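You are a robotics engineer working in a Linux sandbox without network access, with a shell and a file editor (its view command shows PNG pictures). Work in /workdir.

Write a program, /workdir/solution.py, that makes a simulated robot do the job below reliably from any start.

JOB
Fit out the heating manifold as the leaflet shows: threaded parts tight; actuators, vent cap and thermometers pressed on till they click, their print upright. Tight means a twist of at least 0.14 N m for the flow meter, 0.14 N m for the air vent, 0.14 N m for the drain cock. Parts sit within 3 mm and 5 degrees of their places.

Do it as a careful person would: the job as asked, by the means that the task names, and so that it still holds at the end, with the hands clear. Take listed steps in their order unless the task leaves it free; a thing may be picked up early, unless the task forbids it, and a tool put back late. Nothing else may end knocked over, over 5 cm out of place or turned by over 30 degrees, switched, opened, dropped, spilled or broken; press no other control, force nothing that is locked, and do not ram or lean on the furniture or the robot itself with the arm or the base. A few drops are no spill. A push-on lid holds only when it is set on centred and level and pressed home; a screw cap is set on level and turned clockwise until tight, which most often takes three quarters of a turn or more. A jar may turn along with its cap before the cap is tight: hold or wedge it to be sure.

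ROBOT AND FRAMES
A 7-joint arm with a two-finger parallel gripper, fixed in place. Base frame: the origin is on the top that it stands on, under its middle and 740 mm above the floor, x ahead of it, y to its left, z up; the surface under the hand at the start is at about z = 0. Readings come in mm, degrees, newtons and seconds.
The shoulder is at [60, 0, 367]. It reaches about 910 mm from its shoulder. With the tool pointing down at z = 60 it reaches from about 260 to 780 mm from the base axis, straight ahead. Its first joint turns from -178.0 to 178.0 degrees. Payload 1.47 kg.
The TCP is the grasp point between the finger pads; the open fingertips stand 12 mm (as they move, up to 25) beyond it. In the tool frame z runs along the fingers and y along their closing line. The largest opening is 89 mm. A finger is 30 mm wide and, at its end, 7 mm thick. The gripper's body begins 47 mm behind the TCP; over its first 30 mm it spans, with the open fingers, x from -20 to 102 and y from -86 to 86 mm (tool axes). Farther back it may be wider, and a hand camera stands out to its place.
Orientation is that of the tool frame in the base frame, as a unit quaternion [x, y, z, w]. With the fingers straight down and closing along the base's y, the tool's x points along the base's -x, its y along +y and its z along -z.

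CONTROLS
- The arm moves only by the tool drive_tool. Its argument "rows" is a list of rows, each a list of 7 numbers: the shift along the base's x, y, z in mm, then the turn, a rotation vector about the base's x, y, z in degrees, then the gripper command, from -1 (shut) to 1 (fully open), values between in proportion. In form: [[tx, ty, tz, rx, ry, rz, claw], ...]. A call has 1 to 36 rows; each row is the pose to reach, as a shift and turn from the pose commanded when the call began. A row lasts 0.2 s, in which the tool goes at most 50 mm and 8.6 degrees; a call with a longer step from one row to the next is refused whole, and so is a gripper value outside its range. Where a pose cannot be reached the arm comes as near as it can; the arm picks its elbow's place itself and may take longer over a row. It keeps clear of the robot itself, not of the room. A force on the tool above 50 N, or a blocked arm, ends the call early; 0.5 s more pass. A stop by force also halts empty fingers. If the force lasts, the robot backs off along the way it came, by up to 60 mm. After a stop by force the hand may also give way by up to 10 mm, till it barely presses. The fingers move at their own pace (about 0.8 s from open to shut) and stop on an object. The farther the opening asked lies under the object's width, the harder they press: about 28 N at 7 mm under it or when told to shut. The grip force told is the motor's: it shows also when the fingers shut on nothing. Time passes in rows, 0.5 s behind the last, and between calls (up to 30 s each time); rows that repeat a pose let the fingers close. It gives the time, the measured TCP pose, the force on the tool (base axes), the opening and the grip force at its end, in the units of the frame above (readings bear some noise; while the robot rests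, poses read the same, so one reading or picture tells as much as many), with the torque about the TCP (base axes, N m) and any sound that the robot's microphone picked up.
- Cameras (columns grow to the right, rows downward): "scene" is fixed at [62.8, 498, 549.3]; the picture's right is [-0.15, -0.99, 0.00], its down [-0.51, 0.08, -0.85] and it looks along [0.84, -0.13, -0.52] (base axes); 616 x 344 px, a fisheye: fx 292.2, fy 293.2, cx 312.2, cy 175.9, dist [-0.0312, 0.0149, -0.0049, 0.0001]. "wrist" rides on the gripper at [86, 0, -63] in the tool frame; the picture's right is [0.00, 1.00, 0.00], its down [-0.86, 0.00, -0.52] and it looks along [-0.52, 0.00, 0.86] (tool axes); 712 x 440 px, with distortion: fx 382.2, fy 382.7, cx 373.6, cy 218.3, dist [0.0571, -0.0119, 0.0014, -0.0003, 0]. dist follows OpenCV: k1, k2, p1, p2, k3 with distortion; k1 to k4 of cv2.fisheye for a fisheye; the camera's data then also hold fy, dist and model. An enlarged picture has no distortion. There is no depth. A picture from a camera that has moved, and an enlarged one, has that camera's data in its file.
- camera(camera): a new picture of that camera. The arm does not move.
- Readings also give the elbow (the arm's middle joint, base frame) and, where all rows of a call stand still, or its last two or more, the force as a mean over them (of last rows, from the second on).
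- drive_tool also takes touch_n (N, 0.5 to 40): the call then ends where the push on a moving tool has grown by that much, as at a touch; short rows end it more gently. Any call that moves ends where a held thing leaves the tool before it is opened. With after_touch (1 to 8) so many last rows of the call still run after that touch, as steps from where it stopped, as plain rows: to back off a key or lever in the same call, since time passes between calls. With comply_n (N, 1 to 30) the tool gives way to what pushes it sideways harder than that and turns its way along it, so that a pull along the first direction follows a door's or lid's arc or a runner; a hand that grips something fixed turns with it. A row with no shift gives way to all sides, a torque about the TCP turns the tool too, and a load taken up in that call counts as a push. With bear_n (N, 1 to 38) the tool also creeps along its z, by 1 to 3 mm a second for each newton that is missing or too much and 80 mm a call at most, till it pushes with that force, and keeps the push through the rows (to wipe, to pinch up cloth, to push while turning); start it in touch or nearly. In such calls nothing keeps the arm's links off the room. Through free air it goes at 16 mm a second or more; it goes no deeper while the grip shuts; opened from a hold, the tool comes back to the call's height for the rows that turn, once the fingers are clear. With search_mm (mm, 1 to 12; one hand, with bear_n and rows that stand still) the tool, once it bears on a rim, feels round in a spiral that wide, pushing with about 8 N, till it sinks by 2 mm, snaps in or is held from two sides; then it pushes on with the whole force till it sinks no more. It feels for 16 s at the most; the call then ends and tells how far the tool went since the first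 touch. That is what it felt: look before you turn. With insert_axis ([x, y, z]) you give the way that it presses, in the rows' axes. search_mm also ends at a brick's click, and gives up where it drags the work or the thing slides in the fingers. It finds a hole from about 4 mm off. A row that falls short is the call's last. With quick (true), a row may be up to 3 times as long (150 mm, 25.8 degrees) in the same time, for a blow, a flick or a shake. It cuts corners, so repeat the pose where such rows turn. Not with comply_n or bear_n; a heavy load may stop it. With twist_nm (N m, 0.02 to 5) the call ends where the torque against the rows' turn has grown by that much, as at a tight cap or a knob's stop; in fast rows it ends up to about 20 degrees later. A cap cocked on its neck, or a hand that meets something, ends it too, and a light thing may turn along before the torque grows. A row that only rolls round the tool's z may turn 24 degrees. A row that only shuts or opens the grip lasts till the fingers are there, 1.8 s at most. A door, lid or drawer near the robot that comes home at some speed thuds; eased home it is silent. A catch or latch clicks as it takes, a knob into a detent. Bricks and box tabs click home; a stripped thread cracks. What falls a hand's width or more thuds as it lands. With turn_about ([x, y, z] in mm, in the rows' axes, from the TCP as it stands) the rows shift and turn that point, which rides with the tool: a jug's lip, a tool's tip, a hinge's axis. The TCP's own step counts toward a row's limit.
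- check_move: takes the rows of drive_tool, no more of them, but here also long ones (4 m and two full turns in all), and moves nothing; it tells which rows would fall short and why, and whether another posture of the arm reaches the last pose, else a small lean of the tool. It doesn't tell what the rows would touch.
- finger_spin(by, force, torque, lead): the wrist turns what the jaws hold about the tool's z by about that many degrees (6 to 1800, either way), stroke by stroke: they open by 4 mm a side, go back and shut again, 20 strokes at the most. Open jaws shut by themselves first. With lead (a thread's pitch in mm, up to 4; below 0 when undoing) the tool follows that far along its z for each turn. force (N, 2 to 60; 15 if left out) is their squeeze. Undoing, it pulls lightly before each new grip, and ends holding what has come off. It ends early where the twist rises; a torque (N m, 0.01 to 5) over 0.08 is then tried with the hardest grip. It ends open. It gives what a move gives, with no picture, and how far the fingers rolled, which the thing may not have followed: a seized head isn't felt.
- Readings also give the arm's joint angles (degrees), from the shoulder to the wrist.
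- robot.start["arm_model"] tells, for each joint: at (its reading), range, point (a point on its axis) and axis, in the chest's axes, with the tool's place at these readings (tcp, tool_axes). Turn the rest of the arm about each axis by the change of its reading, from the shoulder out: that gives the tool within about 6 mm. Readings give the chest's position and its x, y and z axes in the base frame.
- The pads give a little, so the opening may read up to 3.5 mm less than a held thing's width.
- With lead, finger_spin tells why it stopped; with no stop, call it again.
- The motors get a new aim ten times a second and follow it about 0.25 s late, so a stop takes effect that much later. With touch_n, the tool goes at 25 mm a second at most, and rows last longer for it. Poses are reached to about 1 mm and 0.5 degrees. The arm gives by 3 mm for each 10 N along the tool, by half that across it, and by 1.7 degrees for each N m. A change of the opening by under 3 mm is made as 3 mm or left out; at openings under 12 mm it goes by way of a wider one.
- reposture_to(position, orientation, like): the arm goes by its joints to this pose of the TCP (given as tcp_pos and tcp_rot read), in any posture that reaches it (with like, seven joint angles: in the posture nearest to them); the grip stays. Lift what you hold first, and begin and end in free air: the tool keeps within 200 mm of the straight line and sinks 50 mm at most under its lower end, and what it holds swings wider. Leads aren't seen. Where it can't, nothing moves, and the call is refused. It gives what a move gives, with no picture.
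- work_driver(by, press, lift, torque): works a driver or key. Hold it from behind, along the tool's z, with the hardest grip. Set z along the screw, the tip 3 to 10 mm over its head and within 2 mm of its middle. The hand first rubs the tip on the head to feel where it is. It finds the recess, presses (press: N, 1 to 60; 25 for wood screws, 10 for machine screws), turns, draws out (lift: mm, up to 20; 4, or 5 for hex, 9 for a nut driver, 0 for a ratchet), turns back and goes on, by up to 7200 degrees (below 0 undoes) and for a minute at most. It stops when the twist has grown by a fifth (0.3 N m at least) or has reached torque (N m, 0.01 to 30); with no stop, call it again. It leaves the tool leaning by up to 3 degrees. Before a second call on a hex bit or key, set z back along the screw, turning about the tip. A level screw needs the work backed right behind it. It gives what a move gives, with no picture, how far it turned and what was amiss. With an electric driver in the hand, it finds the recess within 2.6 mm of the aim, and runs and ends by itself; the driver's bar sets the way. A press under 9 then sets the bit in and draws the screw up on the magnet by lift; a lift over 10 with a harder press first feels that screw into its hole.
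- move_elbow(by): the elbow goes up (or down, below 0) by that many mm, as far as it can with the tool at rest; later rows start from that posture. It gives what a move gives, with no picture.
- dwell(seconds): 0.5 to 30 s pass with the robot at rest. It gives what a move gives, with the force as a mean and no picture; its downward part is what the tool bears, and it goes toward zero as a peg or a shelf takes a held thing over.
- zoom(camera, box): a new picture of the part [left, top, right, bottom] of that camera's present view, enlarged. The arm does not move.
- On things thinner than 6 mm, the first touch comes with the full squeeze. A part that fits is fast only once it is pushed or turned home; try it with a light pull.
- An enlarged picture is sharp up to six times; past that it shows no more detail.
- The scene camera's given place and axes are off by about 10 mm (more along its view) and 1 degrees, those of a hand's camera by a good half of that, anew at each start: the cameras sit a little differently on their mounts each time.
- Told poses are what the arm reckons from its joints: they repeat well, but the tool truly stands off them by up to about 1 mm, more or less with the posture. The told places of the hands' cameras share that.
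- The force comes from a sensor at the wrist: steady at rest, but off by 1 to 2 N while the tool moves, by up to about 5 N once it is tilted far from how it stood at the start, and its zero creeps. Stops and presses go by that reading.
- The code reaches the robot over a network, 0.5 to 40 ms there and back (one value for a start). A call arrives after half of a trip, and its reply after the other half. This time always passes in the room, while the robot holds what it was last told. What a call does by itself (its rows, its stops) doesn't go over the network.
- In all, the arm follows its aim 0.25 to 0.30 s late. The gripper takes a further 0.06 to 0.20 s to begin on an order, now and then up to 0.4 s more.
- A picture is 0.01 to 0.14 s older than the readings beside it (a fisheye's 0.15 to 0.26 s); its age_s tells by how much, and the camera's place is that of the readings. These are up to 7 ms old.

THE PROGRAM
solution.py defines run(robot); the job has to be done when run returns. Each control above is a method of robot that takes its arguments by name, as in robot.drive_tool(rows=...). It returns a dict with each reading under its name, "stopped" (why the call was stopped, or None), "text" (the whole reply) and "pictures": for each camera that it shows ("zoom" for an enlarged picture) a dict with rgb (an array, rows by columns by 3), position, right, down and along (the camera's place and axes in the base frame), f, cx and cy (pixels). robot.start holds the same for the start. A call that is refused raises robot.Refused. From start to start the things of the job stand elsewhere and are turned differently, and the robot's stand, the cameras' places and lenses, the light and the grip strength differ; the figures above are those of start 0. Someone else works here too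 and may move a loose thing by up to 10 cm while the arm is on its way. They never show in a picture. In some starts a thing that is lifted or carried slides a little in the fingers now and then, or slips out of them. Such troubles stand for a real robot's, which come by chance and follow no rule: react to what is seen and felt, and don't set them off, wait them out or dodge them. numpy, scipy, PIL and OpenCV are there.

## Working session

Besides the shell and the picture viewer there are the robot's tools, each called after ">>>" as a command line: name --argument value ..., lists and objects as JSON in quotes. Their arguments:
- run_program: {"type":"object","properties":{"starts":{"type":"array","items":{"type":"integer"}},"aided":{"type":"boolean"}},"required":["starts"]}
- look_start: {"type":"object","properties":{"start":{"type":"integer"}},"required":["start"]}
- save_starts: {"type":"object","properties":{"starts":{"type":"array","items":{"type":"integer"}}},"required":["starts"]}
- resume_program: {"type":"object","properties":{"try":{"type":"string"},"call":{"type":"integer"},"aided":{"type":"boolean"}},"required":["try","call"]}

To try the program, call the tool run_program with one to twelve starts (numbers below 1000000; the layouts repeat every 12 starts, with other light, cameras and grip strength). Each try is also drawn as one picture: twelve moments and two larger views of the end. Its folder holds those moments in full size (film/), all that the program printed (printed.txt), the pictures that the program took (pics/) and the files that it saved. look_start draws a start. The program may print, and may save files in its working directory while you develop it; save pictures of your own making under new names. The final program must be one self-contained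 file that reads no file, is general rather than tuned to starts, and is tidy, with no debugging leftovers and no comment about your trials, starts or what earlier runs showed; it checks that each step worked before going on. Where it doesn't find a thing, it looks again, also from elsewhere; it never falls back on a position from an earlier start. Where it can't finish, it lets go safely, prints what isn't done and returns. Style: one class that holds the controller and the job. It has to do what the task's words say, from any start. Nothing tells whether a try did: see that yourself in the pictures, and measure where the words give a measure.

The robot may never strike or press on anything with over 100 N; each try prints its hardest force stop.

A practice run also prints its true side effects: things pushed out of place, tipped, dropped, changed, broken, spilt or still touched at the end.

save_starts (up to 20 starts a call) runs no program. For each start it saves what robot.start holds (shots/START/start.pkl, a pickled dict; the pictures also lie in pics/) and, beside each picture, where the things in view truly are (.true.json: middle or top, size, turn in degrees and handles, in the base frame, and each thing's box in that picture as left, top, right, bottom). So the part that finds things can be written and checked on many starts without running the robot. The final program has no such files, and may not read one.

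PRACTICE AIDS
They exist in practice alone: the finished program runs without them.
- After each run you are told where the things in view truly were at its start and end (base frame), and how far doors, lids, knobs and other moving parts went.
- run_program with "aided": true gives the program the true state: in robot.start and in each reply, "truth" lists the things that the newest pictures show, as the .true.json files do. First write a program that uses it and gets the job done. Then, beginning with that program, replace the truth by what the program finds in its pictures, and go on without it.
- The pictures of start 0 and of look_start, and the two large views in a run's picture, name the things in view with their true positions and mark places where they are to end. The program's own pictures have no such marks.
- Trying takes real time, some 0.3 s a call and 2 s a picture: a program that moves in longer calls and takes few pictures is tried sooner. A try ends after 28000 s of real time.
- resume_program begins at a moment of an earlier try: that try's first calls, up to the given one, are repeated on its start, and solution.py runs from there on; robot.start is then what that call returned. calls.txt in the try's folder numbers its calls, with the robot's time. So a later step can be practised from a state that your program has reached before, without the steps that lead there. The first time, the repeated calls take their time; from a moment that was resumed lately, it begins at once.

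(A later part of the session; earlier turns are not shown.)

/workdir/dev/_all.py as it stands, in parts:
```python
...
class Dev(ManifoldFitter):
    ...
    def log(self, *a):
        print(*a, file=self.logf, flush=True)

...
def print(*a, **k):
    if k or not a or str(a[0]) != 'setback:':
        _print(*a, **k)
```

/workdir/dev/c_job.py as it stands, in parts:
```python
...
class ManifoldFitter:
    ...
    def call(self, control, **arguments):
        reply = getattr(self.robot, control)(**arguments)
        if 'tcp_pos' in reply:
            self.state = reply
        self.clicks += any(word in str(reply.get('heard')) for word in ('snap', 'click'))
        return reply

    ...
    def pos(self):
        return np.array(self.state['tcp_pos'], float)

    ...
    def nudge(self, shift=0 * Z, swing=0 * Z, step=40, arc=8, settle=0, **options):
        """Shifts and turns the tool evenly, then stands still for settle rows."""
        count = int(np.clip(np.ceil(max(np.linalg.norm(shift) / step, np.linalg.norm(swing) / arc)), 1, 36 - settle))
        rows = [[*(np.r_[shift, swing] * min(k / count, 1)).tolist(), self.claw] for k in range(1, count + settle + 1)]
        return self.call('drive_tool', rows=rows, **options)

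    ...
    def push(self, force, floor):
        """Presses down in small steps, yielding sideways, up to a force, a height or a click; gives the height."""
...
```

>>> run_program --starts '[125,114,115,117,118]'

```text
start 125: the program ran to its end; ended at 1848 s after 1119 calls; force stops 1, the hardest at 69 N; side effects: none; picture: runs/054_start125/film.png
truly, at the start (base frame, mm): lock ring middle [269.0, 282.0, 7.0], turned -160.0 degrees; valve insert middle [472.0, -24.0, 15.0], turned 9.0 degrees; lock ring middle [747.0, 136.0, 7.0], turned 47.0 degrees; valve insert middle [323.0, -263.0, 15.0], turned -137.0 degrees; lock ring middle [767.0, 422.0, 7.0], turned -94.0 degrees; valve insert middle [286.0, -354.0, 15.0], turned 116.0 degrees; flow meter middle [591.0, 319.0, 11.0], turned 139.0 degrees; valve actuator middle [312.0, -179.0, 20.0], turned -21.0 degrees; flow meter middle [613.0, 487.0, 11.0], turned 139.0 degrees; valve actuator middle [227.0, -242.0, 20.0], turned 48.0 degrees; flow meter middle [501.0, 270.0, 11.0], turned 47.0 degrees; valve actuator middle [150.0, -428.0, 20.0], turned -144.0 degrees; red thermometer middle [37.0, -252.0, 15.0], turned 98.0 degrees; blue thermometer middle [172.0, -314.0, 15.0], turned -55.0 degrees; air vent middle [483.0, 111.0, 17.0], turned 125.0 degrees; vent cap middle [529.0, 373.0, 7.0], turned 31.0 degrees
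truly, at the end (base frame, mm): lock ring middle [392.0, -52.0, 83.0], turned 138.0 degrees; valve insert middle [495.0, -42.0, 10.0], turned 53.0 degrees; lock ring middle [434.0, -10.0, 83.0], turned 56.0 degrees; lock ring middle [477.0, 32.0, 83.0], turned -167.0 degrees; flow meter middle [434.0, -10.0, 90.0], turned -4.0 degrees; valve actuator middle [312.0, -179.0, 20.0], turned -21.0 degrees; flow meter middle [477.0, 32.0, 90.0], turned 86.0 degrees; valve actuator middle [324.0, 15.0, 89.0], turned 30.0 degrees; flow meter middle [392.0, -52.0, 90.0], turned 55.0 degrees; valve actuator middle [366.0, 58.0, 89.0], turned 105.0 degrees; red thermometer middle [519.0, 75.0, 73.0], turned -135.0 degrees; blue thermometer middle [451.0, 143.0, 73.0], turned -135.0 degrees; air vent middle [349.0, -95.0, 91.0], turned -138.0 degrees; vent cap middle [349.0, -95.0, 121.0], turned -29.0 degrees; drain cock middle [281.0, -27.0, 87.0], turned 159.0 degrees; meter holder middle [651.0, 247.0, 6.0], turned -135.0 degrees
setback: a move was stopped: the held thing left the tool; the commanded pose is now the measured one
setback: a move was stopped: the held thing left the tool; the commanded pose is now the measured one
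setback: there is no free way to the valve insert
setback: there is no free way to the valve insert
setback: there is no free way to the valve insert
setback: there is no free way to the valve insert
setback: there is no free way to the valve insert
setback: there is no free way to the valve insert
setback: there is no free way to the valve insert
setback: a move was stopped: the held thing left the tool; the commanded pose is now the measured one
not done: valve insert at port 8: a move was stopped: the held thing left the tool; the commanded pose is now the measured one
not done: actuator at port 8: the part under it is not fitted
15 of 17 parts fitted and checked

start 114: the program ran to its end; ended at 1786 s after 1168 calls; force stops 0; side effects: none; picture: runs/054_start114/film.png
truly, at the start (base frame, mm): valve insert middle [405.0, 112.0, 15.0], turned -107.0 degrees; lock ring middle [344.0, 620.0, 7.0], turned 128.0 degrees; valve insert middle [399.0, -68.0, 15.0], turned -40.0 degrees; lock ring middle [171.0, 453.0, 7.0], turned -33.0 degrees; valve insert middle [414.0, 54.0, 15.0], turned 57.0 degrees; flow meter middle [372.0, 331.0, 11.0], turned 90.0 degrees; valve actuator middle [388.0, 194.0, 20.0], turned -142.0 degrees; flow meter middle [124.0, 239.0, 11.0], turned 104.0 degrees; valve actuator middle [121.0, -332.0, 20.0], turned 94.0 degrees; flow meter middle [283.0, 622.0, 11.0], turned 102.0 degrees; valve actuator middle [327.0, -246.0, 20.0], turned 0.0 degrees; red thermometer middle [333.0, -103.0, 15.0], turned 107.0 degrees; blue thermometer middle [28.0, -193.0, 15.0], turned 124.0 degrees; air vent middle [30.0, 329.0, 17.0], turned 162.0 degrees; vent cap middle [221.0, 620.0, 7.0], turned 102.0 degrees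; drain cock middle [148.0, 358.0, 14.0], turned 85.0 degrees
truly, at the end (base frame, mm): lock ring middle [314.0, 150.0, 83.0], turned 86.0 degrees; lock ring middle [314.0, 211.0, 83.0], turned 113.0 degrees; lock ring middle [314.0, 90.0, 83.0], turned -94.0 degrees; flow meter middle [314.0, 150.0, 90.0], turned 72.0 degrees; valve actuator middle [218.0, 150.0, 89.0], turned 152.0 degrees; flow meter middle [314.0, 90.0, 90.0], turned 87.0 degrees; valve actuator middle [218.0, 210.0, 89.0], turned 135.0 degrees; flow meter middle [314.0, 210.0, 90.0], turned 71.0 degrees; valve actuator middle [218.0, 90.0, 89.0], turned 76.0 degrees; red thermometer middle [314.0, 270.0, 73.0], turned -91.0 degrees; blue thermometer middle [218.0, 270.0, 73.0], turned -90.0 degrees; air vent middle [314.0, 30.0, 91.0], turned 15.0 degrees; vent cap middle [314.0, 30.0, 121.0], turned 28.0 degrees; drain cock middle [218.0, 30.0, 87.0], turned -76.0 degrees; meter holder middle [286.0, 485.0, 6.0], turned -90.0 degrees; leaflet middle [559.0, 99.0, 133.0], turned -90.0 degrees
setback: the fingers did not get round the valve insert
setback: the valve insert is not where it was
setback: the valve insert needs another grasp
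setback: the blue thermometer needs another grasp
17 of 17 parts fitted and checked

start 115: the program ran to its end; ended at 1792 s after 1224 calls; force stops 0; side effects: none; picture: runs/054_start115/film.png
truly, at the start (base frame, mm): lock ring middle [349.0, 271.0, 7.0], turned -166.0 degrees; valve insert middle [384.0, -117.0, 15.0], turned 134.0 degrees; lock ring middle [481.0, 516.0, 7.0], turned 6.0 degrees; valve insert middle [250.0, -324.0, 15.0], turned 31.0 degrees; lock ring middle [94.0, 600.0, 7.0], turned 149.0 degrees; valve insert middle [533.0, -203.0, 15.0], turned 35.0 degrees; flow meter middle [428.0, 336.0, 11.0], turned -100.0 degrees; valve actuator middle [385.0, -52.0, 20.0], turned 57.0 degrees; flow meter middle [453.0, 441.0, 11.0], turned -164.0 degrees; valve actuator middle [403.0, 129.0, 20.0], turned -126.0 degrees; flow meter middle [4.0, 337.0, 11.0], turned 66.0 degrees; valve actuator middle [377.0, -362.0, 20.0], turned 91.0 degrees; red thermometer middle [383.0, -282.0, 15.0], turned -144.0 degrees; blue thermometer middle [407.0, -184.0, 15.0], turned -86.0 degrees; air vent middle [266.0, 316.0, 17.0], turned -128.0 degrees; vent cap middle [157.0, 571.0, 7.0], turned -9.0 degrees
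truly, at the end (base frame, mm): lock ring middle [314.0, 40.0, 83.0], turned 179.0 degrees; lock ring middle [314.0, 161.0, 83.0], turned -28.0 degrees; lock ring middle [314.0, 100.0, 83.0], turned 79.0 degrees; flow meter middle [314.0, 40.0, 90.0], turned 11.0 degrees; valve actuator middle [218.0, 40.0, 89.0], turned 121.0 degrees; flow meter middle [314.0, 160.0, 90.0], turned 55.0 degrees; valve actuator middle [218.0, 100.0, 89.0], turned 106.0 degrees; flow meter middle [314.0, 100.0, 90.0], turned 54.0 degrees; valve actuator middle [218.0, 160.0, 89.0], turned 120.0 degrees; red thermometer middle [314.0, 220.0, 73.0], turned -90.0 degrees; blue thermometer middle [218.0, 220.0, 73.0], turned -90.0 degrees; air vent middle [314.0, -20.0, 91.0], turned -106.0 degrees; vent cap middle [314.0, -20.0, 121.0], turned -100.0 degrees; drain cock middle [218.0, -20.0, 87.0], turned -59.0 degrees; meter holder middle [286.0, 435.0, 6.0], turned -90.0 degrees; leaflet middle [558.0, 59.0, 133.0], turned -91.0 degrees
17 of 17 parts fitted and checked

start 117: the program ran to its end; ended at 1864 s after 1258 calls; force stops 0; side effects: none; picture: runs/054_start117/film.png
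truly, at the start (base frame, mm): lock ring middle [283.0, 683.0, 7.0], turned 89.0 degrees; valve insert middle [349.0, 237.0, 15.0], turned -59.0 degrees; lock ring middle [387.0, 659.0, 7.0], turned 5.0 degrees; valve insert middle [412.0, -74.0, 15.0], turned 61.0 degrees; lock ring middle [12.0, 463.0, 7.0], turned 40.0 degrees; valve insert middle [14.0, -155.0, 15.0], turned -60.0 degrees; flow meter middle [8.0, 407.0, 11.0], turned 7.0 degrees; valve actuator middle [307.0, -242.0, 20.0], turned 120.0 degrees; flow meter middle [173.0, 671.0, 11.0], turned 23.0 degrees; valve actuator middle [395.0, -135.0, 20.0], turned -168.0 degrees; flow meter middle [407.0, 375.0, 11.0], turned 88.0 degrees; valve actuator middle [212.0, -268.0, 20.0], turned -146.0 degrees; red thermometer middle [334.0, -14.0, 15.0], turned 149.0 degrees; blue thermometer middle [318.0, -119.0, 15.0], turned -37.0 degrees; air vent middle [422.0, 466.0, 17.0], turned 94.0 degrees; drain cock middle [38.0, 544.0, 14.0], turned 131.0 degrees
truly, at the end (base frame, mm): lock ring middle [314.0, 200.0, 83.0], turned -45.0 degrees; lock ring middle [314.0, 260.0, 83.0], turned -13.0 degrees; lock ring middle [314.0, 140.0, 83.0], turned -38.0 degrees; flow meter middle [314.0, 140.0, 90.0], turned 161.0 degrees; valve actuator middle [218.0, 200.0, 89.0], turned 120.0 degrees; flow meter middle [314.0, 260.0, 90.0], turned 115.0 degrees; valve actuator middle [218.0, 260.0, 89.0], turned 105.0 degrees; flow meter middle [314.0, 200.0, 90.0], turned 115.0 degrees; valve actuator middle [218.0, 140.0, 89.0], turned 105.0 degrees; red thermometer middle [314.0, 320.0, 73.0], turned -89.0 degrees; blue thermometer middle [218.0, 320.0, 73.0], turned -89.0 degrees; air vent middle [314.0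, 80.0, 91.0], turned -61.0 degrees; vent cap middle [314.0, 80.0, 123.0], turned -152.0 degrees; drain cock middle [218.0, 80.0, 87.0], turned 69.0 degrees; meter holder middle [286.0, 535.0, 6.0], turned -90.0 degrees; leaflet middle [542.0, 98.0, 133.0], turned -89.0 degrees
setback: the valve insert needs another grasp
setback: the fingers did not get round the valve insert
17 of 17 parts fitted and checked

start 118: the program ran to its end; ended at 1932 s after 1325 calls; force stops 0; side effects: none; picture: runs/054_start118/film.png
truly, at the start (base frame, mm): lock ring middle [268.0, 257.0, 7.0], turned 64.0 degrees; lock ring middle [125.0, 395.0, 7.0], turned 132.0 degrees; valve insert middle [387.0, -299.0, 15.0], turned 157.0 degrees; lock ring middle [35.0, 416.0, 7.0], turned 116.0 degrees; valve insert middle [113.0, -314.0, 15.0], turned -160.0 degrees; flow meter middle [347.0, 602.0, 11.0], turned -115.0 degrees; valve actuator middle [498.0, -189.0, 20.0], turned -53.0 degrees; flow meter middle [192.0, 569.0, 11.0], turned -119.0 degrees; valve actuator middle [333.0, -186.0, 20.0], turned 45.0 degrees; flow meter middle [377.0, 134.0, 11.0], turned -22.0 degrees; valve actuator middle [359.0, -79.0, 20.0], turned 57.0 degrees; red thermometer middle [405.0, -177.0, 15.0], turned -82.0 degrees; blue thermometer middle [322.0, -303.0, 15.0], turned 8.0 degrees; air vent middle [450.0, 390.0, 17.0], turned 3.0 degrees; drain cock middle [187.0, 461.0, 14.0], turned -39.0 degrees; leaflet middle [542.0, 90.0, 133.0], turned -89.0 degrees
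truly, at the end (base frame, mm): lock ring middle [314.0, 100.0, 83.0], turned 61.0 degrees; lock ring middle [314.0, 40.0, 83.0], turned 54.0 degrees; lock ring middle [314.0, 161.0, 83.0], turned 71.0 degrees; flow meter middle [314.0, 40.0, 90.0], turned 70.0 degrees; valve actuator middle [218.0, 160.0, 89.0], turned 153.0 degrees; flow meter middle [314.0, 160.0, 90.0], turned 10.0 degrees; valve actuator middle [218.0, 100.0, 89.0], turned 89.0 degrees; flow meter middle [314.0, 100.0, 90.0], turned 73.0 degrees; valve actuator middle [218.0, 40.0, 89.0], turned 87.0 degrees; red thermometer middle [314.0, 220.0, 73.0], turned -90.0 degrees; blue thermometer middle [218.0, 220.0, 73.0], turned -89.0 degrees; air vent middle [314.0, -20.0, 91.0], turned -38.0 degrees; vent cap middle [314.0, -20.0, 121.0], turned -118.0 degrees; drain cock middle [218.0, -20.0, 87.0], turned -51.0 degrees; leaflet middle [542.0, 90.0, 133.0], turned -89.0 degrees; meter holder middle [286.0, 435.0, 6.0], turned -90.0 degrees
setback: a move was stopped: the held thing left the tool; the commanded pose is now the measured one
17 of 17 parts fitted and checked
```

```bash
cd /workdir; ls runs/054_start117 runs/054_start117/film; head -c 600 runs/054_start117/printed.txt; ls runs/054_start117/pics | wc -l; cat dev/pv.py
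```

```text
runs/054_start117:
calls.txt
film
film.png
pics
printed.txt
solution.py

runs/054_start117/film:
00_0s.png
01_70s.png
02_115s.png
03_184s.png
04_300s.png
05_426s.png
06_660s.png
07_863s.png
08_1065s.png
09_1317s.png
10_1537s.png
11_1864s.png
setback: the valve insert needs another grasp
setback: the fingers did not get round the valve insert
17 of 17 parts fitted and checked
116
import sys,glob,os,cv2; sys.path.insert(0,'/workdir/dev'); from tile import tile
R=sorted(glob.glob('/workdir/runs/'+sys.argv[1]+'*'))[-1]
F=sorted((f for f in glob.glob(R+'/pics/*.png') if not os.path.basename(f).startswith('000')),key=lambda f:int(os.path.basename(f).split('_')[0]))
ids=eval(sys.argv[2]); crop=len(sys.argv)>5
ims=[cv2.imread(F[i-1]) for i in ids]
if crop: ims=[im[60:340,220:520] for im in ims]
tile(ims,int(sys.argv[3]),'/workdir/v/a.png',float(sys.argv[4]),list(ids),rgb=False)
```

View /workdir/runs/054_start117/film.png

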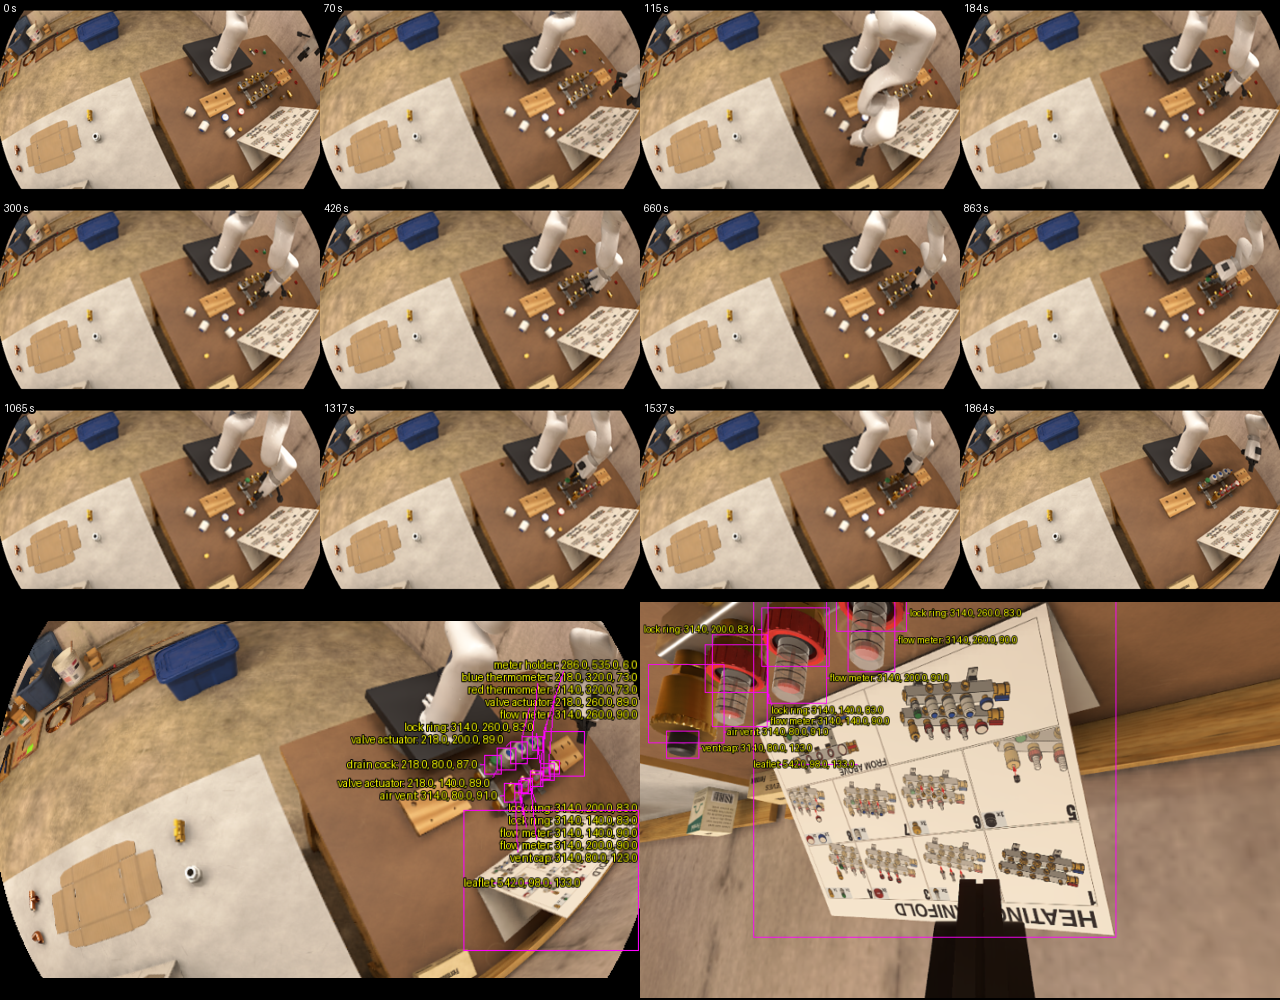

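```bash
cd /workdir; ./m e5
```

```text
(no output)
```

>>> run_program --starts '[125,117]' --aided true

```text
start 125: the program ran to its end; ended at 1876 s after 1243 calls; force stops 1, the hardest at 53 N; side effects: none; picture: runs/055_start125/film.png
truly, at the start (base frame, mm): lock ring middle [269.0, 282.0, 7.0], turned -160.0 degrees; valve insert middle [472.0, -24.0, 15.0], turned 9.0 degrees; lock ring middle [747.0, 136.0, 7.0], turned 47.0 degrees; valve insert middle [323.0, -263.0, 15.0], turned -137.0 degrees; lock ring middle [767.0, 422.0, 7.0], turned -94.0 degrees; valve insert middle [286.0, -354.0, 15.0], turned 116.0 degrees; flow meter middle [591.0, 319.0, 11.0], turned 139.0 degrees; valve actuator middle [312.0, -179.0, 20.0], turned -21.0 degrees; flow meter middle [613.0, 487.0, 11.0], turned 139.0 degrees; valve actuator middle [227.0, -242.0, 20.0], turned 48.0 degrees; flow meter middle [501.0, 270.0, 11.0], turned 47.0 degrees; valve actuator middle [150.0, -428.0, 20.0], turned -144.0 degrees; red thermometer middle [37.0, -252.0, 15.0], turned 98.0 degrees; blue thermometer middle [172.0, -314.0, 15.0], turned -55.0 degrees; air vent middle [483.0, 111.0, 17.0], turned 125.0 degrees; vent cap middle [529.0, 373.0, 7.0], turned 31.0 degrees
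truly, at the end (base frame, mm): lock ring middle [392.0, -52.0, 83.0], turned 136.0 degrees; lock ring middle [435.0, -10.0, 83.0], turned 47.0 degrees; lock ring middle [477.0, 33.0, 83.0], turned -152.0 degrees; flow meter middle [434.0, -10.0, 90.0], turned 108.0 degrees; valve actuator middle [409.0, 100.0, 89.0], turned 120.0 degrees; flow meter middle [477.0, 32.0, 90.0], turned 83.0 degrees; valve actuator middle [324.0, 15.0, 89.0], turned 90.0 degrees; flow meter middle [392.0, -52.0, 90.0], turned 55.0 degrees; valve actuator middle [366.0, 58.0, 89.0], turned 89.0 degrees; red thermometer middle [519.0, 75.0, 73.0], turned -134.0 degrees; blue thermometer middle [451.0, 143.0, 73.0], turned -135.0 degrees; air vent middle [349.0, -95.0, 91.0], turned -135.0 degrees; vent cap middle [349.0, -95.0, 121.0], turned -14.0 degrees; drain cock middle [281.0, -27.0, 87.0], turned 87.0 degrees; meter holder middle [651.0, 247.0, 6.0], turned -135.0 degrees; leaflet middle [559.0, -221.0, 133.0], turned -137.0 degrees
17 of 17 parts fitted and checked

start 117: the program ran to its end; ended at 604 s after 329 calls; force stops 0; side effects: none; picture: runs/055_start117/film.png
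truly, at the start (base frame, mm): lock ring middle [283.0, 683.0, 7.0], turned 89.0 degrees; valve insert middle [349.0, 237.0, 15.0], turned -59.0 degrees; lock ring middle [387.0, 659.0, 7.0], turned 5.0 degrees; valve insert middle [412.0, -74.0, 15.0], turned 61.0 degrees; lock ring middle [12.0, 463.0, 7.0], turned 40.0 degrees; valve insert middle [14.0, -155.0, 15.0], turned -60.0 degrees; flow meter middle [8.0, 407.0, 11.0], turned 7.0 degrees; valve actuator middle [307.0, -242.0, 20.0], turned 120.0 degrees; flow meter middle [173.0, 671.0, 11.0], turned 23.0 degrees; valve actuator middle [395.0, -135.0, 20.0], turned -168.0 degrees; flow meter middle [407.0, 375.0, 11.0], turned 88.0 degrees; valve actuator middle [212.0, -268.0, 20.0], turned -146.0 degrees; red thermometer middle [334.0, -14.0, 15.0], turned 149.0 degrees; blue thermometer middle [318.0, -119.0, 15.0], turned -37.0 degrees; air vent middle [422.0, 466.0, 17.0], turned 94.0 degrees; drain cock middle [38.0, 544.0, 14.0], turned 131.0 degrees
truly, at the end (base frame, mm): lock ring middle [283.0, 683.0, 7.0], turned 89.0 degrees; valve insert middle [438.0, -299.0, 15.0], turned -104.0 degrees; lock ring middle [387.0, 659.0, 7.0], turned 5.0 degrees; valve insert middle [412.0, -74.0, 15.0], turned 61.0 degrees; lock ring middle [12.0, 463.0, 7.0], turned 40.0 degrees; valve insert middle [14.0, -155.0, 15.0], turned -60.0 degrees; flow meter middle [314.0, 140.0, 90.0], turned 160.0 degrees; valve actuator middle [307.0, -242.0, 20.0], turned 120.0 degrees; flow meter middle [172.0, 671.0, 11.0], turned 22.0 degrees; valve actuator middle [395.0, -135.0, 20.0], turned -168.0 degrees; flow meter middle [314.0, 200.0, 90.0], turned 116.0 degrees; valve actuator middle [212.0, -268.0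, 20.0], turned -146.0 degrees; red thermometer middle [334.0, -14.0, 15.0], turned 149.0 degrees; blue thermometer middle [318.0, -119.0, 15.0], turned -37.0 degrees; air vent middle [422.0, 466.0, 17.0], turned 94.0 degrees; drain cock middle [38.0, 544.0, 14.0], turned 131.0 degrees
not done: flow meter at port 3: there is no room to put the flow meter down
not done: lock ring at port 1: there is no room to put the flow meter down
not done: lock ring at port 2: there is no room to put the flow meter down
not done: lock ring at port 3: the part under it is not fitted
not done: drain cock at port 5: there is no room to put the flow meter down
not done: air vent at port 0: there is no room to put the flow meter down
not done: vent cap at port 0: the part under it is not fitted
not done: valve insert at port 6: there is no room to put the flow meter down
not done: valve insert at port 7: there is no room to put the flow meter down
not done: valve insert at port 8: there is no room to put the flow meter down
not done: actuator at port 6: the part under it is not fitted
not done: actuator at port 7: the part under it is not fitted
not done: actuator at port 8: the part under it is not fitted
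not done: blue thermometer at port 9: there is no room to put the flow meter down
not done: red thermometer at port 4: there is no room to put the flow meter down
2 of 17 parts fitted and checked
```

```bash
cd /workdir; grep -n "CHECK\|TROUBLE\|TAKE\|DRAG\|REFUSED\|SHORT" runs/055_start117/log.txt | cut -c1-170 | head -28; echo; grep -n "CHECK\|TROUBLE\|TAKE\|DRAG\|REFUSED\|SHORT" runs/055_start125/log.txt | grep -v "set_in" | cut -c1-150 | head -50
```

```text
35:CHECK 34 make_room
37:TAKE valve insert [349.1 237.2  14.5] [ 0.  0. 10.] lean None None cost 23
61:CHECK 57 flow meter 1
62:TAKE flow meter [  8.  406.5  10.5] [ 9.9  1.1 -1. ] lean 55 1 cost 21
80:CHECK 71 set_in
87:77 reposture_to {} REFUSED it found no way there; nothing moved [ 87.6  35.7 -33.5 121.6  43.6  24.7  39.2] [ 63.   20.    0.3 133.9 117.5 -38.4 -35.7] [384. 224. 176.
89:78 reposture_to {} REFUSED it found no way there; nothing moved [ 76.5  28.  -17.9 127.9  79.7  -6.2   2.8] [ 63.   20.    0.3 133.9 117.5 -38.4 -35.7] [384. 224. 176.
161:CHECK 152 flow meter 2
162:TAKE flow meter [407.2 375.2  10.5] [ 0.3  9.9 -1. ] lean 65 1 cost 21
178:CHECK 164 set_in
246:CHECK 234 flow meter 3
247:TAKE flow meter [173.3 671.1  10.5] [ 9.2  3.9 -1. ] lean 90 1 cost 33
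258:TROUBLE there is no room to put the flow meter down 
261:TROUBLE in recover there is no room to put the flow meter down 
264:TROUBLE in recover there is no room to put the flow meter down 
267:TROUBLE in recover there is no room to put the flow meter down 
270:TROUBLE in recover there is no room to put the flow meter down 
273:TROUBLE in recover there is no room to put the flow meter down 
276:TROUBLE in recover there is no room to put the flow meter down 
279:TROUBLE in recover there is no room to put the flow meter down 
282:TROUBLE in recover there is no room to put the flow meter down 
283:CHECK 251 lock ring 1
284:TROUBLE the hand is not rid of the flow meter 
287:TROUBLE in recover there is no room to put the flow meter down 
290:TROUBLE in recover there is no room to put the flow meter down 
293:TROUBLE in recover there is no room to put the flow meter down 
296:TROUBLE in recover there is no room to put the flow meter down 
299:TROUBLE in recover there is no room to put the flow meter down 

33:CHECK 32 make_room
35:TAKE air vent [481.8 110.3  16.9] [9.1 4.2 0.3] lean None None cost 33
55:CHECK 51 flow meter 1
56:TAKE flow meter [500.1 270.3  10.5] [ 6.8  7.2 -1. ] lean 65 1 cost 21
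143:CHECK 136 flow meter 2
144:TAKE flow meter [590.7 318.8  10.5] [-7.6  6.5 -1. ] lean 45 0 cost 21
235:CHECK 227 flow meter 3
236:TAKE flow meter [612.9 487.2  10.5] [-7.6  6.5 -1. ] lean 90 1 cost 33
253:TAKE flow meter [569.6 504.9  10.5] [-8.1  5.7 -1. ] lean 75 1 cost 20
344:CHECK 332 lock ring 1
345:TAKE lock ring [268.6 281.9   7. ] [ 0.  0. 10.] lean 0 0 cost 0
382:CHECK 368 lock ring 2
383:TAKE lock ring [746.6 135.9   7. ] [ 0.  0. 10.] lean 0 0 cost 0
422:CHECK 406 lock ring 3
423:TAKE lock ring [766.7 420.8   7. ] [ 0.  0. 10.] lean 55 1 cost 18
467:CHECK 449 drain cock 5
468:TAKE drain cock [430.9 419.5  13.5] [-2.8  9.6  0.5] lean 81 0 cost 12
551:CHECK 533 air vent 0
552:TAKE air vent [378.1 313.3  16.9] [-8.4  5.5  0.3] lean 45 1 cost 26
572:548 reposture_to {} REFUSED it found no way there; nothing moved [  8.1   7.9  -7.1 140.  -95.7  -5.3   4.6] [ -54.3    6.7   -8.4  142.1 -128.4  
647:CHECK 625 vent cap 0
670:TAKE vent cap [529.3 372.3   7. ] [ 0.  0. 10.] lean 0 0 cost 8
717:CHECK 684 valve insert 6
718:TAKE valve insert [ 321.7 -263.    14.5] [ 0.  0. 10.] lean 15 0 cost 5
778:CHECK 743 valve insert 7
779:TAKE valve insert [ 283.1 -353.3   14.5] [ 0.  0. 10.] lean 30 0 cost 4
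797:TROUBLE the fingers did not get round the valve insert 
801:CHECK 759 valve insert 7
802:TAKE valve insert [ 285.8 -353.5   14.5] [ 0.  0. 10.] lean 30 0 cost 4
809:TROUBLE the valve insert is not where it was 
812:CHECK 764 valve insert 7
813:TAKE valve insert [472.6 -24.7  14.5] [ 0.  0. 10.] lean 15 1 cost 54
827:TROUBLE the valve insert is caught on something 
839:CHECK 783 valve insert 7
840:TAKE valve insert [468.1 -36.5  14.5] [ 0.  0. 10.] lean 0 0 cost 27
848:TROUBLE the valve insert needs another grasp 
851:CHECK 789 valve insert 7
852:TAKE valve insert [ 260.2 -272.8   10.4] [-2.9  9.2  2.8] lean None None cost 14
870:TAKE valve insert [ 274.2 -386.5   10.4] [-4.7  8.4  2.8] lean 55 0 cost 9
932:CHECK 867 valve insert 8
933:TAKE valve insert [464.3 -36.9  10.4] [-5.1 -8.2  2.8] lean None None cost 21
960:TAKE valve insert [379.  313.7  10.4] [-0.9 -9.6  2.8] lean 45 0 cost 18
1028:CHECK 960 actuator 6
1029:TAKE actuator [ 226.4 -242.3   20. ] [-6.8 -7.4  0. ] lean 55 0 cost 22
1071:CHECK 1001 actuator 7
1072:TAKE actuator [ 148.1 -431.1   20. ] [8.1 5.8 0. ] lean 55 0 cost 8
1112:CHECK 1040 actuator 8
1113:TAKE actuator [ 312.2 -178.    20. ] [-9.4  3.5  0. ] lean 75 0 cost 11
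1116:1042 reposture_to {} REFUSED it found no way there; nothing moved [-38.3 -23.   20.6 166.8   0.   28.6 -22.8] [-115.2    1.4   60.9  176.   -37.8
1118:1043 reposture_to {} REFUSED it found no way there; nothing moved [-75.6 -10.3  38.8 171.2 -22.1   8.7  -7.4] [-115.2    1.4   60.9  176.   -37.8
```

```bash
cd /workdir; sed -n '247,263p' runs/055_start117/log.txt | cut -c1-230; sed -n 34p runs/055_start125/log.txt | cut -c1-900; sed -n '813,828p' runs/055_start125/log.txt | cut -c1-230
```

```text
TAKE flow meter [173.3 671.1  10.5] [ 9.2  3.9 -1. ] lean 90 1 cost 33
235 t=462 drive {'n': 1, 'last': [0.0, 0.0, 0.0, 0.0, 0.0, 0.0, -0.4]} p [313.1 199.7 184.4] F [-0.1, -0.1, 0.0] T [0.01, -0.03, -0.01] w 26.7 g 0.2 |  
236 t=464 repos [70 52  6 82 15 39 40] p [204.2 658.   99.4] F [-0.8, -0.1, 0.5] T [-0.01, -0.14, -0.04] w 26.7 g 0.1 |  
   TRUE {'centre': [173.0, 671.0, 11.0], 'size': [24.0, 28.0, 61.0], 'yaw': 23.0, 'tilt': 96, 'foot_top_z': [-5.0, 26.0]}
237 shot 22
   SEEN (array([173.3, 670.9,  10.5]), np.float64(0.63))
239 t=466 drive {'n': 2, 'last': [-10.8, 21.2, -15.6, -13.9, -5.6, 1.1, -0.4]} p [194.7 679.5  85.6] F [0.5, 0.5, 0.4] T [-0.06, 0.03, -0.01] w 26.7 g 0.0 |  
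240 t=469 drive {'touch_n': 5, 'n': 12, 'last': [-6.7, -2.5, -57.5, -0.1, -0.4, -0.1, -0.4]} p [187.  676.5  26.7] F [0.0, 0.4, 0.1] T [-0.06, -0.01, 0.01] w 26.7 g 0.1 |  
241 t=470 drive {'n': 1, 'last': [0.0, 0.0, 0.0, 0.0, 0.0, 0.0, -1.0]} p [187.  676.5  26.7] F [0.1, 0.3, 0.0] T [-0.07, 0.0, 0.01] w 14.9 g 28.1 |  
242 t=470 drive {'n': 1, 'last': [0.0, 0.0, 2.0, 0.0, 0.0, 0.0, -1.0]} p [187.1 676.5  28.7] F [0.2, 0.3, -0.6] T [-0.05, 0.02, -0.01] w 14.9 g 27.6 |  
243 t=471 drive {'n': 2, 'last': [0.0, 0.0, 24.5, 0.0, 0.0, 0.0, -1.0]} p [187.  676.6  53.1] F [0.2, 0.5, -0.6] T [-0.08, 0.02, 0.01] w 14.9 g 28.0 |  
TROUBLE there is no room to put the flow meter down 
RECOVER
244 t=473 dwell {'seconds': 1} p [187.  676.7  52.9] F [0.1, 0.3, -0.6] T [-0.06, 0.0, 0.01] w 14.9 g 28.1 |  
TROUBLE in recover there is no room to put the flow meter down 
RECOVER
245 t=474 dwell {'seconds': 1} p [187.1 676.7  53. ] F [0.0, 0.2, -0.6] T [-0.04, -0.01, 0.01] w 14.9 g 27.6 |  
LOOSE [('flow meter', [613.0, 487.0, 11.0], 96), ('drain cock', [432.0, 421.0, 13.0], 87), ('lock ring', [767.0, 421.0, 7.0], 0), ('lock ring', [747.0, 136.0, 7.0], 0), ('actuator', [312.0, -181.0, 20.0], 90), ('flow meter', [590.0, 318.0, 11.0], 96), ('vent cap', [529.0, 372.0, 7.0], 0), ('valve insert', [473.0, -25.0, 14.0], 0), ('lock ring', [269.0, 282.0, 7.0], 0), ('flow meter', [500.0, 270.0, 11.0], 96), ('air vent', [482.0, 110.0, 17.0], 88), ('blue thermometer', [171.0, -315.0, 14.0], 0), ('actuator', [226.0, -242.0, 20.0], 90), ('red thermometer', [37.0, -254.0, 14.0], 0), ('actuator', [149.0, -430.0, 20.0], 90), ('valve insert', [322.0, -263.0, 14.0], 0), ('valve insert', [283.0, -353.0, 14.0], 0)]
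TAKE valve insert [472.6 -24.7  14.5] [ 0.  0. 10.] lean 15 1 cost 54
765 t=1310 drive {'n': 1, 'last': [0.0, 0.0, 0.0, 0.0, 0.0, 0.0, -0.4]} p [ 260.9 -311.8  115.8] F [0.4, -0.3, 0.6] T [0.06, 0.09, -0.01] w 28.0 g 0.0 |  
766 t=1312 repos [-72  -8  22 167  26  -3 -15] p [ 261.2 -311.   175.5] F [0.4, -0.2, 0.4] T [0.04, 0.07, -0.01] w 28.0 g 0.1 |  
767 t=1315 repos [ -23   24   14  126    4   43 -148] p [488.9 -40.  106.9] F [0.5, -0.4, 0.5] T [0.05, 0.06, 0.0] w 28.0 g 0.1 |  
   TRUE {'centre': [472.0, -24.0, 15.0], 'size': [22.0, 22.0, 29.0], 'yaw': 9.0, 'tilt': 0, 'foot_top_z': [0.0, 29.0]}
768 shot 42
   SEEN (array([472.9, -24.7,  14.5]), np.float64(0.78))
770 t=1316 drive {'n': 1, 'last': [-2.7, 1.9, -13.3, -0.1, 0.2, -0.3, -0.4]} p [485.8 -38.7  94. ] F [0.5, -0.5, 0.6] T [0.06, 0.06, -0.01] w 28.0 g 0.0 |  
771 t=1319 drive {'touch_n': 5, 'n': 12, 'last': [-9.8, 10.9, -54.5, 0.1, -0.2, 0.4, -0.4]} p [475.8 -27.4  38.8] F [0.6, -0.4, 0.6] T [0.05, 0.08, 0.0] w 28.0 g 0.0 |  
772 t=1320 drive {'n': 1, 'last': [0.0, 0.0, 0.0, 0.0, 0.0, 0.0, -1.0]} p [475.8 -27.5  38.7] F [0.6, -0.3, 0.7] T [0.03, 0.07, 0.0] w 21.6 g 28.4 |  
773 t=1321 drive {'n': 1, 'last': [0.0, 0.0, 2.0, 0.0, 0.0, 0.0, -1.0]} p [475.7 -27.4  40.7] F [0.6, -0.2, 0.3] T [0.02, 0.08, 0.0] w 21.6 g 27.4 |  
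774 t=1322 drive {'n': 5, 'last': [0.0, 0.0, 70.0, 0.0, 0.0, 0.0, -1.0]} p [475.  -27.8 106.3] F [0.5, -0.2, 0.6] T [0.01, 0.07, 0.01] w 0.0 g 22.4 | stopped in row 5: the held thing left the tool; the commanded pose is now the me
775 t=1324 drive {'n': 1, 'last': [0.0, 0.0, 0.0, 0.0, 0.0, 0.0, -0.4]} p [475.  -27.8 106.2] F [0.7, -0.3, 0.7] T [0.02, 0.09, 0.01] w 28.0 g 0.1 |  
776 t=1325 drive {'n': 5, 'last': [12.8, -12.8, 67.6, 0.0, 0.0, 0.0, -0.4]} p [486.9 -40.6 173.6] F [0.3, -0.1, 0.3] T [0.02, 0.06, 0.0] w 28.0 g 0.0 |  
TROUBLE the valve insert is caught on something 
RECOVER
```

```bash
cd /workdir; grep -n zoom runs/054_start117/calls.txt | head -5; python3 - <<'E'
L=[l.split() for l in open('/workdir/runs/054_start117/calls.txt')]
z=[i for i,l in enumerate(L) if l[-1]=='zoom'][0]
print(' '.join(f"{l[0]}:{float(l[1]):.0f}{l[-1][:2]}" for l in L[z:z+75]))
E
sed -n '/CHECK 625/,/CHECK 684/p' runs/055_start125/log.txt | sed -n '/set_in/,$p' | cut -c1-210 | sed 's/; the commanded.*//' | tail -32
```

```text
664:664 1187.8 s zoom
667:667 1189.5 s zoom
1158:1158 1757.0 s zoom
1176:1176 1779.4 s zoom
1196:1196 1797.7 s zoom
664:1188zo 665:1190re 666:1190ca 667:1190zo 668:1192dr 669:1194re 670:1196re 671:1196ca 672:1197ch 673:1197dr 674:1200dr 675:1201dr 676:1202dr 677:1203dr 678:1204re 679:1206re 680:1208re 681:1209re 682:1210re 683:1211re 684:1213re 685:1214re 686:1214re 687:1216re 688:1217re 689:1217ch 690:1217dr 691:1219dr 692:1220dr 693:1221dr 694:1222dr 695:1222dr 696:1224dr 697:1225dr 698:1226dr 699:1227dr 700:1228dr 701:1229dr 702:1230re 703:1232re 704:1234re 705:1235re 706:1235ch 707:1239dr 708:1239dr 709:1240dr 710:1241dr 711:1242dr 712:1242dr 713:1243dr 714:1244dr 715:1244dr 716:1245dr 717:1246dr 718:1247dr 719:1248dr 720:1248dr 721:1249dr 722:1250dr 723:1250dr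 724:1251dr 725:1252dr 726:1253dr 727:1253dr 728:1254dr 729:1255dr 730:1256dr 731:1260dr 732:1263re 733:1265re 734:1265ca 735:1269re 736:1269ca 737:1270re 738:1270ch
652 t=1173 repos [ 9 48 -3 96  2 37 27] p [649.5  60.7  50. ] F [0.4, 0.4, 0.2] T [-0.06, 0.06, 0.0] w 14.8 g 27.7 |  
653 t=1174 repos [  4  23  -3 112   1  46  27] p [596.1   7.4 183.7] F [0.6, -0.1, 0.8] T [0.01, 0.09, -0.01] w 14.8 g 28.2 |  
654 t=1175 repos [  1  15  -6 124   2  41  25] p [543.6 -45.5 183. ] F [0.3, -0.1, 0.6] T [0.01, 0.06, 0.0] w 14.8 g 27.9 |  
655 t=1177 repos [-15 -13  -3 162  -1  31  28] p [350.2 -95.  164.2] F [0.5, -0.1, 0.6] T [0.01, 0.07, 0.0] w 14.8 g 27.9 |  
657 t=1178 drive {'n': 1, 'last': [0.1, -0.4, -0.3, -0.3, -0.0, -0.2, -1.0]} p [350.4 -95.8 164.1] F [0.5, -0.1, 0.5] T [0.01, 0.08, 0.0] w 14.8 g 27.7 |  
658 t=1179 drive {'touch_n': 3, 'n': 10, 'last': [-0.1, 0.4, -28.2, 0.4, -0.0, 0.3, -1.0]} p [350.6 -95.2 148.9] F [0.1, 0.1, 0.8] T [0.01, 0.06, 0.0] w 14.8 g 27.9 | stopped in row 7: the force on the tool cha
659 t=1180 drive {'n': 1, 'last': [0.0, 0.0, -2.0, 0.0, 0.0, 0.0, -1.0]} p [350.5 -95.2 148.7] F [-2.1, 0.7, 5.7] T [0.02, 0.16, 0.0] w 14.8 g 27.7 |  
660 t=1181 drive {'n': 1, 'last': [-0.2, 0.1, -1.5, 0.0, 0.0, 0.0, -1.0]} p [350.3 -95.2 148.5] F [-3.5, 1.3, 8.5] T [0.03, 0.18, 0.0] w 14.8 g 28.1 |  
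661 t=1182 drive {'n': 1, 'last': [-0.4, 0.1, -0.7, 0.0, 0.0, 0.0, -1.0]} p [350.1 -95.1 145.1] F [-0.1, 0.2, 0.6] T [0.0, 0.09, 0.0] w 14.8 g 27.9 |  
662 t=1182 drive {'n': 1, 'last': [-0.0, 0.0, -2.0, 0.0, 0.0, 0.0, -1.0]} p [349.9 -95.1 143.4] F [-0.3, 0.2, 3.1] T [0.02, 0.1, 0.0] w 14.8 g 27.7 |  
663 t=1183 drive {'n': 1, 'last': [0.6, -0.2, 0.8, 0.0, 0.0, 0.0, -1.0]} p [350.  -95.  143.5] F [-1.5, -0.3, 1.8] T [0.01, 0.13, 0.0] w 14.8 g 27.7 |  
664 t=1185 drive {'touch_n': 4, 'n': 5, 'last': [-3.2, -3.2, 0.0, 0.0, 0.0, 0.0, -1.0]} p [349.5 -95.5 143.6] F [0.6, 0.6, 0.6] T [0.06, 0.09, -0.01] w 14.8 g 27.7 | stopped in row 5: the force on the tool chan
665 t=1186 drive {'touch_n': 4, 'n': 6, 'last': [3.7, 3.7, -0.1, 0.0, 0.0, 0.0, -1.0]} p [349.9 -94.9 143.5] F [-0.3, -0.6, 0.8] T [0.0, 0.11, -0.01] w 14.8 g 28.1 | stopped in row 5: the force on the tool chan
666 t=1187 drive {'n': 1, 'last': [-0.2, -0.3, 0.1, 0.0, 0.0, 0.0, -1.0]} p [349.7 -95.4 143.5] F [-0.1, 1.6, 1.0] T [0.02, 0.09, -0.01] w 14.8 g 27.5 |  
667 t=1188 drive {'n': 1, 'last': [0.0, 0.0, 0.0, 0.0, 0.0, 0.0, -0.4]} p [350.1 -96.1 143.8] F [0.4, 0.0, 0.7] T [-0.01, 0.06, 0.0] w 25.2 g 0.0 |  
668 t=1190 drive {'n': 4, 'last': [-0.0, -0.0, 50.0, 0.0, 0.0, 0.0, -0.4]} p [350.1 -95.4 193.8] F [0.5, 0.0, 0.6] T [0.0, 0.08, 0.0] w 25.2 g 0.1 |  
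669 t=1191 drive {'n': 1, 'last': [0.0, 0.0, 0.0, 0.0, 0.0, 0.0, -1.0]} p [350.1 -95.4 193.8] F [0.5, -0.1, 0.7] T [0.02, 0.07, 0.0] w 0.0 g 22.2 |  
670 t=1192 repos [-15 -20  -3 160  -2  40  28] p [349.7 -94.4 199.1] F [0.4, 0.1, 0.7] T [-0.02, 0.06, -0.01] w 0.0 g 21.4 |  
672 t=1195 drive {'touch_n': 3, 'n': 14, 'last': [0.3, -0.7, -52.7, 0.0, 0.1, 0.2, -1.0]} p [350.4 -95.  154. ] F [-0.1, 0.3, 2.0] T [-0.01, 0.09, 0.0] w 0.0 g 22.1 | stopped in row 14: the force on the tool ch
673 t=1196 drive {'n': 1, 'last': [0.0, 0.0, -2.0, 0.0, 0.0, 0.0, -1.0]} p [350.5 -94.9 153.9] F [-1.6, 0.7, 6.3] T [0.03, 0.14, 0.0] w 0.0 g 22.0 |  
674 t=1196 drive {'n': 1, 'last': [-0.2, 0.0, -2.0, 0.0, 0.0, 0.0, -1.0]} p [350.6 -94.9 153.7] F [-3.9, 1.4, 11.8] T [0.05, 0.2, 0.0] w 0.0 g 21.6 |  
675 t=1197 drive {'n': 1, 'last': [-0.4, 0.1, -2.0, 0.0, 0.0, 0.0, -1.0]} p [350.6 -95.  153.6] F [-4.6, 2.4, 16.4] T [0.06, 0.21, -0.01] w 0.0 g 22.4 |  
676 t=1198 drive {'n': 1, 'last': [-0.4, 0.2, -2.0, 0.0, 0.0, 0.0, -1.0]} p [350.7 -95.  153.5] F [-6.6, 3.0, 21.7] T [0.11, 0.28, 0.0] w 0.0 g 21.4 |  
677 t=1199 drive {'n': 1, 'last': [-0.6, 0.3, -1.3, 0.0, 0.0, 0.0, -1.0]} p [350.6 -94.8 153.6] F [-6.2, 3.5, 23.8] T [0.13, 0.27, -0.01] w 0.0 g 21.7 |  
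678 t=1200 drive {'n': 1, 'last': [-0.6, 0.3, -0.7, 0.0, 0.0, 0.0, -1.0]} p [350.6 -94.6 153.6] F [-5.3, 2.3, 24.8] T [0.04, 0.25, 0.0] w 0.0 g 21.8 |  
679 t=1200 drive {'n': 1, 'last': [-0.5, 0.2, -0.7, 0.0, 0.0, 0.0, -1.0]} p [350.6 -94.6 153.5] F [-5.4, 2.2, 24.8] T [0.06, 0.23, 0.0] w 0.0 g 22.5 |  
680 t=1201 drive {'n': 1, 'last': [-0.5, 0.2, -0.7, 0.0, 0.0, 0.0, -1.0]} p [350.5 -94.6 153.5] F [-4.4, 2.4, 26.5] T [0.06, 0.24, 0.0] w 0.0 g 22.5 |  
681 t=1202 drive {'n': 1, 'last': [-0.4, 0.2, -0.7, 0.0, 0.0, 0.0, -1.0]} p [350.5 -94.6 153.5] F [-4.4, 2.4, 26.4] T [0.06, 0.23, 0.0] w 0.0 g 22.5 |  
682 t=1203 drive {'n': 1, 'last': [-0.4, 0.2, -0.7, 0.0, 0.0, 0.0, -1.0]} p [350.1 -94.7 152.5] F [-5.0, 2.8, 27.4] T [0.05, 0.24, 0.0] w 0.0 g 21.8 |  heard: snap
683 t=1203 drive {'n': 1, 'last': [4.2, -1.8, 9.1, 0.0, 0.0, 0.0, -1.0]} p [350.  -94.9 152.8] F [-2.2, 3.1, 7.3] T [0.06, 0.12, -0.01] w 0.0 g 21.9 |  
684 t=1204 drive {'n': 2, 'last': [0.0, 0.0, 50.0, 0.0, 0.0, 0.0, -1.0]} p [350.  -94.8 200.5] F [0.4, 0.0, 0.8] T [0.0, 0.05, 0.0] w 0.0 g 21.4 |  
CHECK 684 valve insert 6
```

```bash
cd /workdir; cat > dev/e16.py <<'E'


def run(robot):
    j = Dev.__new__(Dev)
    j.__dict__.update(robot=robot, state=robot.start, opening=0, clicks=0, calls=0, logf=open('log.txt', 'w'), truth={}, watch='vent cap')
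    j.log('start', j.pos, j.force, j.state['opening'])
    j.call('camera', camera='wrist')
    z = j.push(45, j.pos[2] - 8)
    j.call('camera', camera='wrist')
    j.nudge(Z * 20)
    j.call('camera', camera='wrist')
    j.nudge(-Z * 26, step=3, touch_n=3)
    z = j.push(45, j.pos[2] - 8)
    j.nudge(Z * 50)
    j.call('camera', camera='wrist')
E
./m e16
```

```text
(no output)
```

>>> resume_program --try "054_start117" --call 707 --aided true

```text
start 117: the program ran to its end; ended at 1276 s after 52 calls; force stops 0; side effects: none; picture: runs/056_start117/film.png
truly, at the start (base frame, mm): lock ring middle [283.0, 683.0, 7.0], turned 89.0 degrees; valve insert middle [349.0, 237.0, 15.0], turned -59.0 degrees; lock ring middle [387.0, 659.0, 7.0], turned 5.0 degrees; valve insert middle [412.0, -74.0, 15.0], turned 61.0 degrees; lock ring middle [12.0, 463.0, 7.0], turned 40.0 degrees; valve insert middle [14.0, -155.0, 15.0], turned -60.0 degrees; flow meter middle [8.0, 407.0, 11.0], turned 7.0 degrees; valve actuator middle [307.0, -242.0, 20.0], turned 120.0 degrees; flow meter middle [173.0, 671.0, 11.0], turned 23.0 degrees; valve actuator middle [395.0, -135.0, 20.0], turned -168.0 degrees; flow meter middle [407.0, 375.0, 11.0], turned 88.0 degrees; valve actuator middle [212.0, -268.0, 20.0], turned -146.0 degrees; red thermometer middle [334.0, -14.0, 15.0], turned 149.0 degrees; blue thermometer middle [318.0, -119.0, 15.0], turned -37.0 degrees; air vent middle [422.0, 466.0, 17.0], turned 94.0 degrees; drain cock middle [38.0, 544.0, 14.0], turned 131.0 degrees
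truly, at the end (base frame, mm): lock ring middle [314.0, 200.0, 83.0], turned -45.0 degrees; valve insert middle [437.0, -300.0, 15.0], turned -103.0 degrees; lock ring middle [314.0, 260.0, 83.0], turned -13.0 degrees; valve insert middle [412.0, -74.0, 15.0], turned 61.0 degrees; lock ring middle [314.0, 140.0, 83.0], turned -38.0 degrees; valve insert middle [14.0, -155.0, 15.0], turned -60.0 degrees; flow meter middle [314.0, 140.0, 90.0], turned 161.0 degrees; valve actuator middle [307.0, -242.0, 20.0], turned 120.0 degrees; flow meter middle [314.0, 260.0, 90.0], turned 115.0 degrees; valve actuator middle [395.0, -135.0, 20.0], turned -168.0 degrees; flow meter middle [314.0, 200.0, 90.0], turned 115.0 degrees; valve actuator middle [212.0, -268.0, 20.0], turned -146.0 degrees; red thermometer middle [334.0, -14.0, 15.0], turned 149.0 degrees; blue thermometer middle [318.0, -119.0, 15.0], turned -37.0 degrees; air vent middle [314.0, 80.0, 91.0], turned -61.0 degrees; vent cap middle [314.0, 80.0, 123.0], turned -152.0 degrees
```

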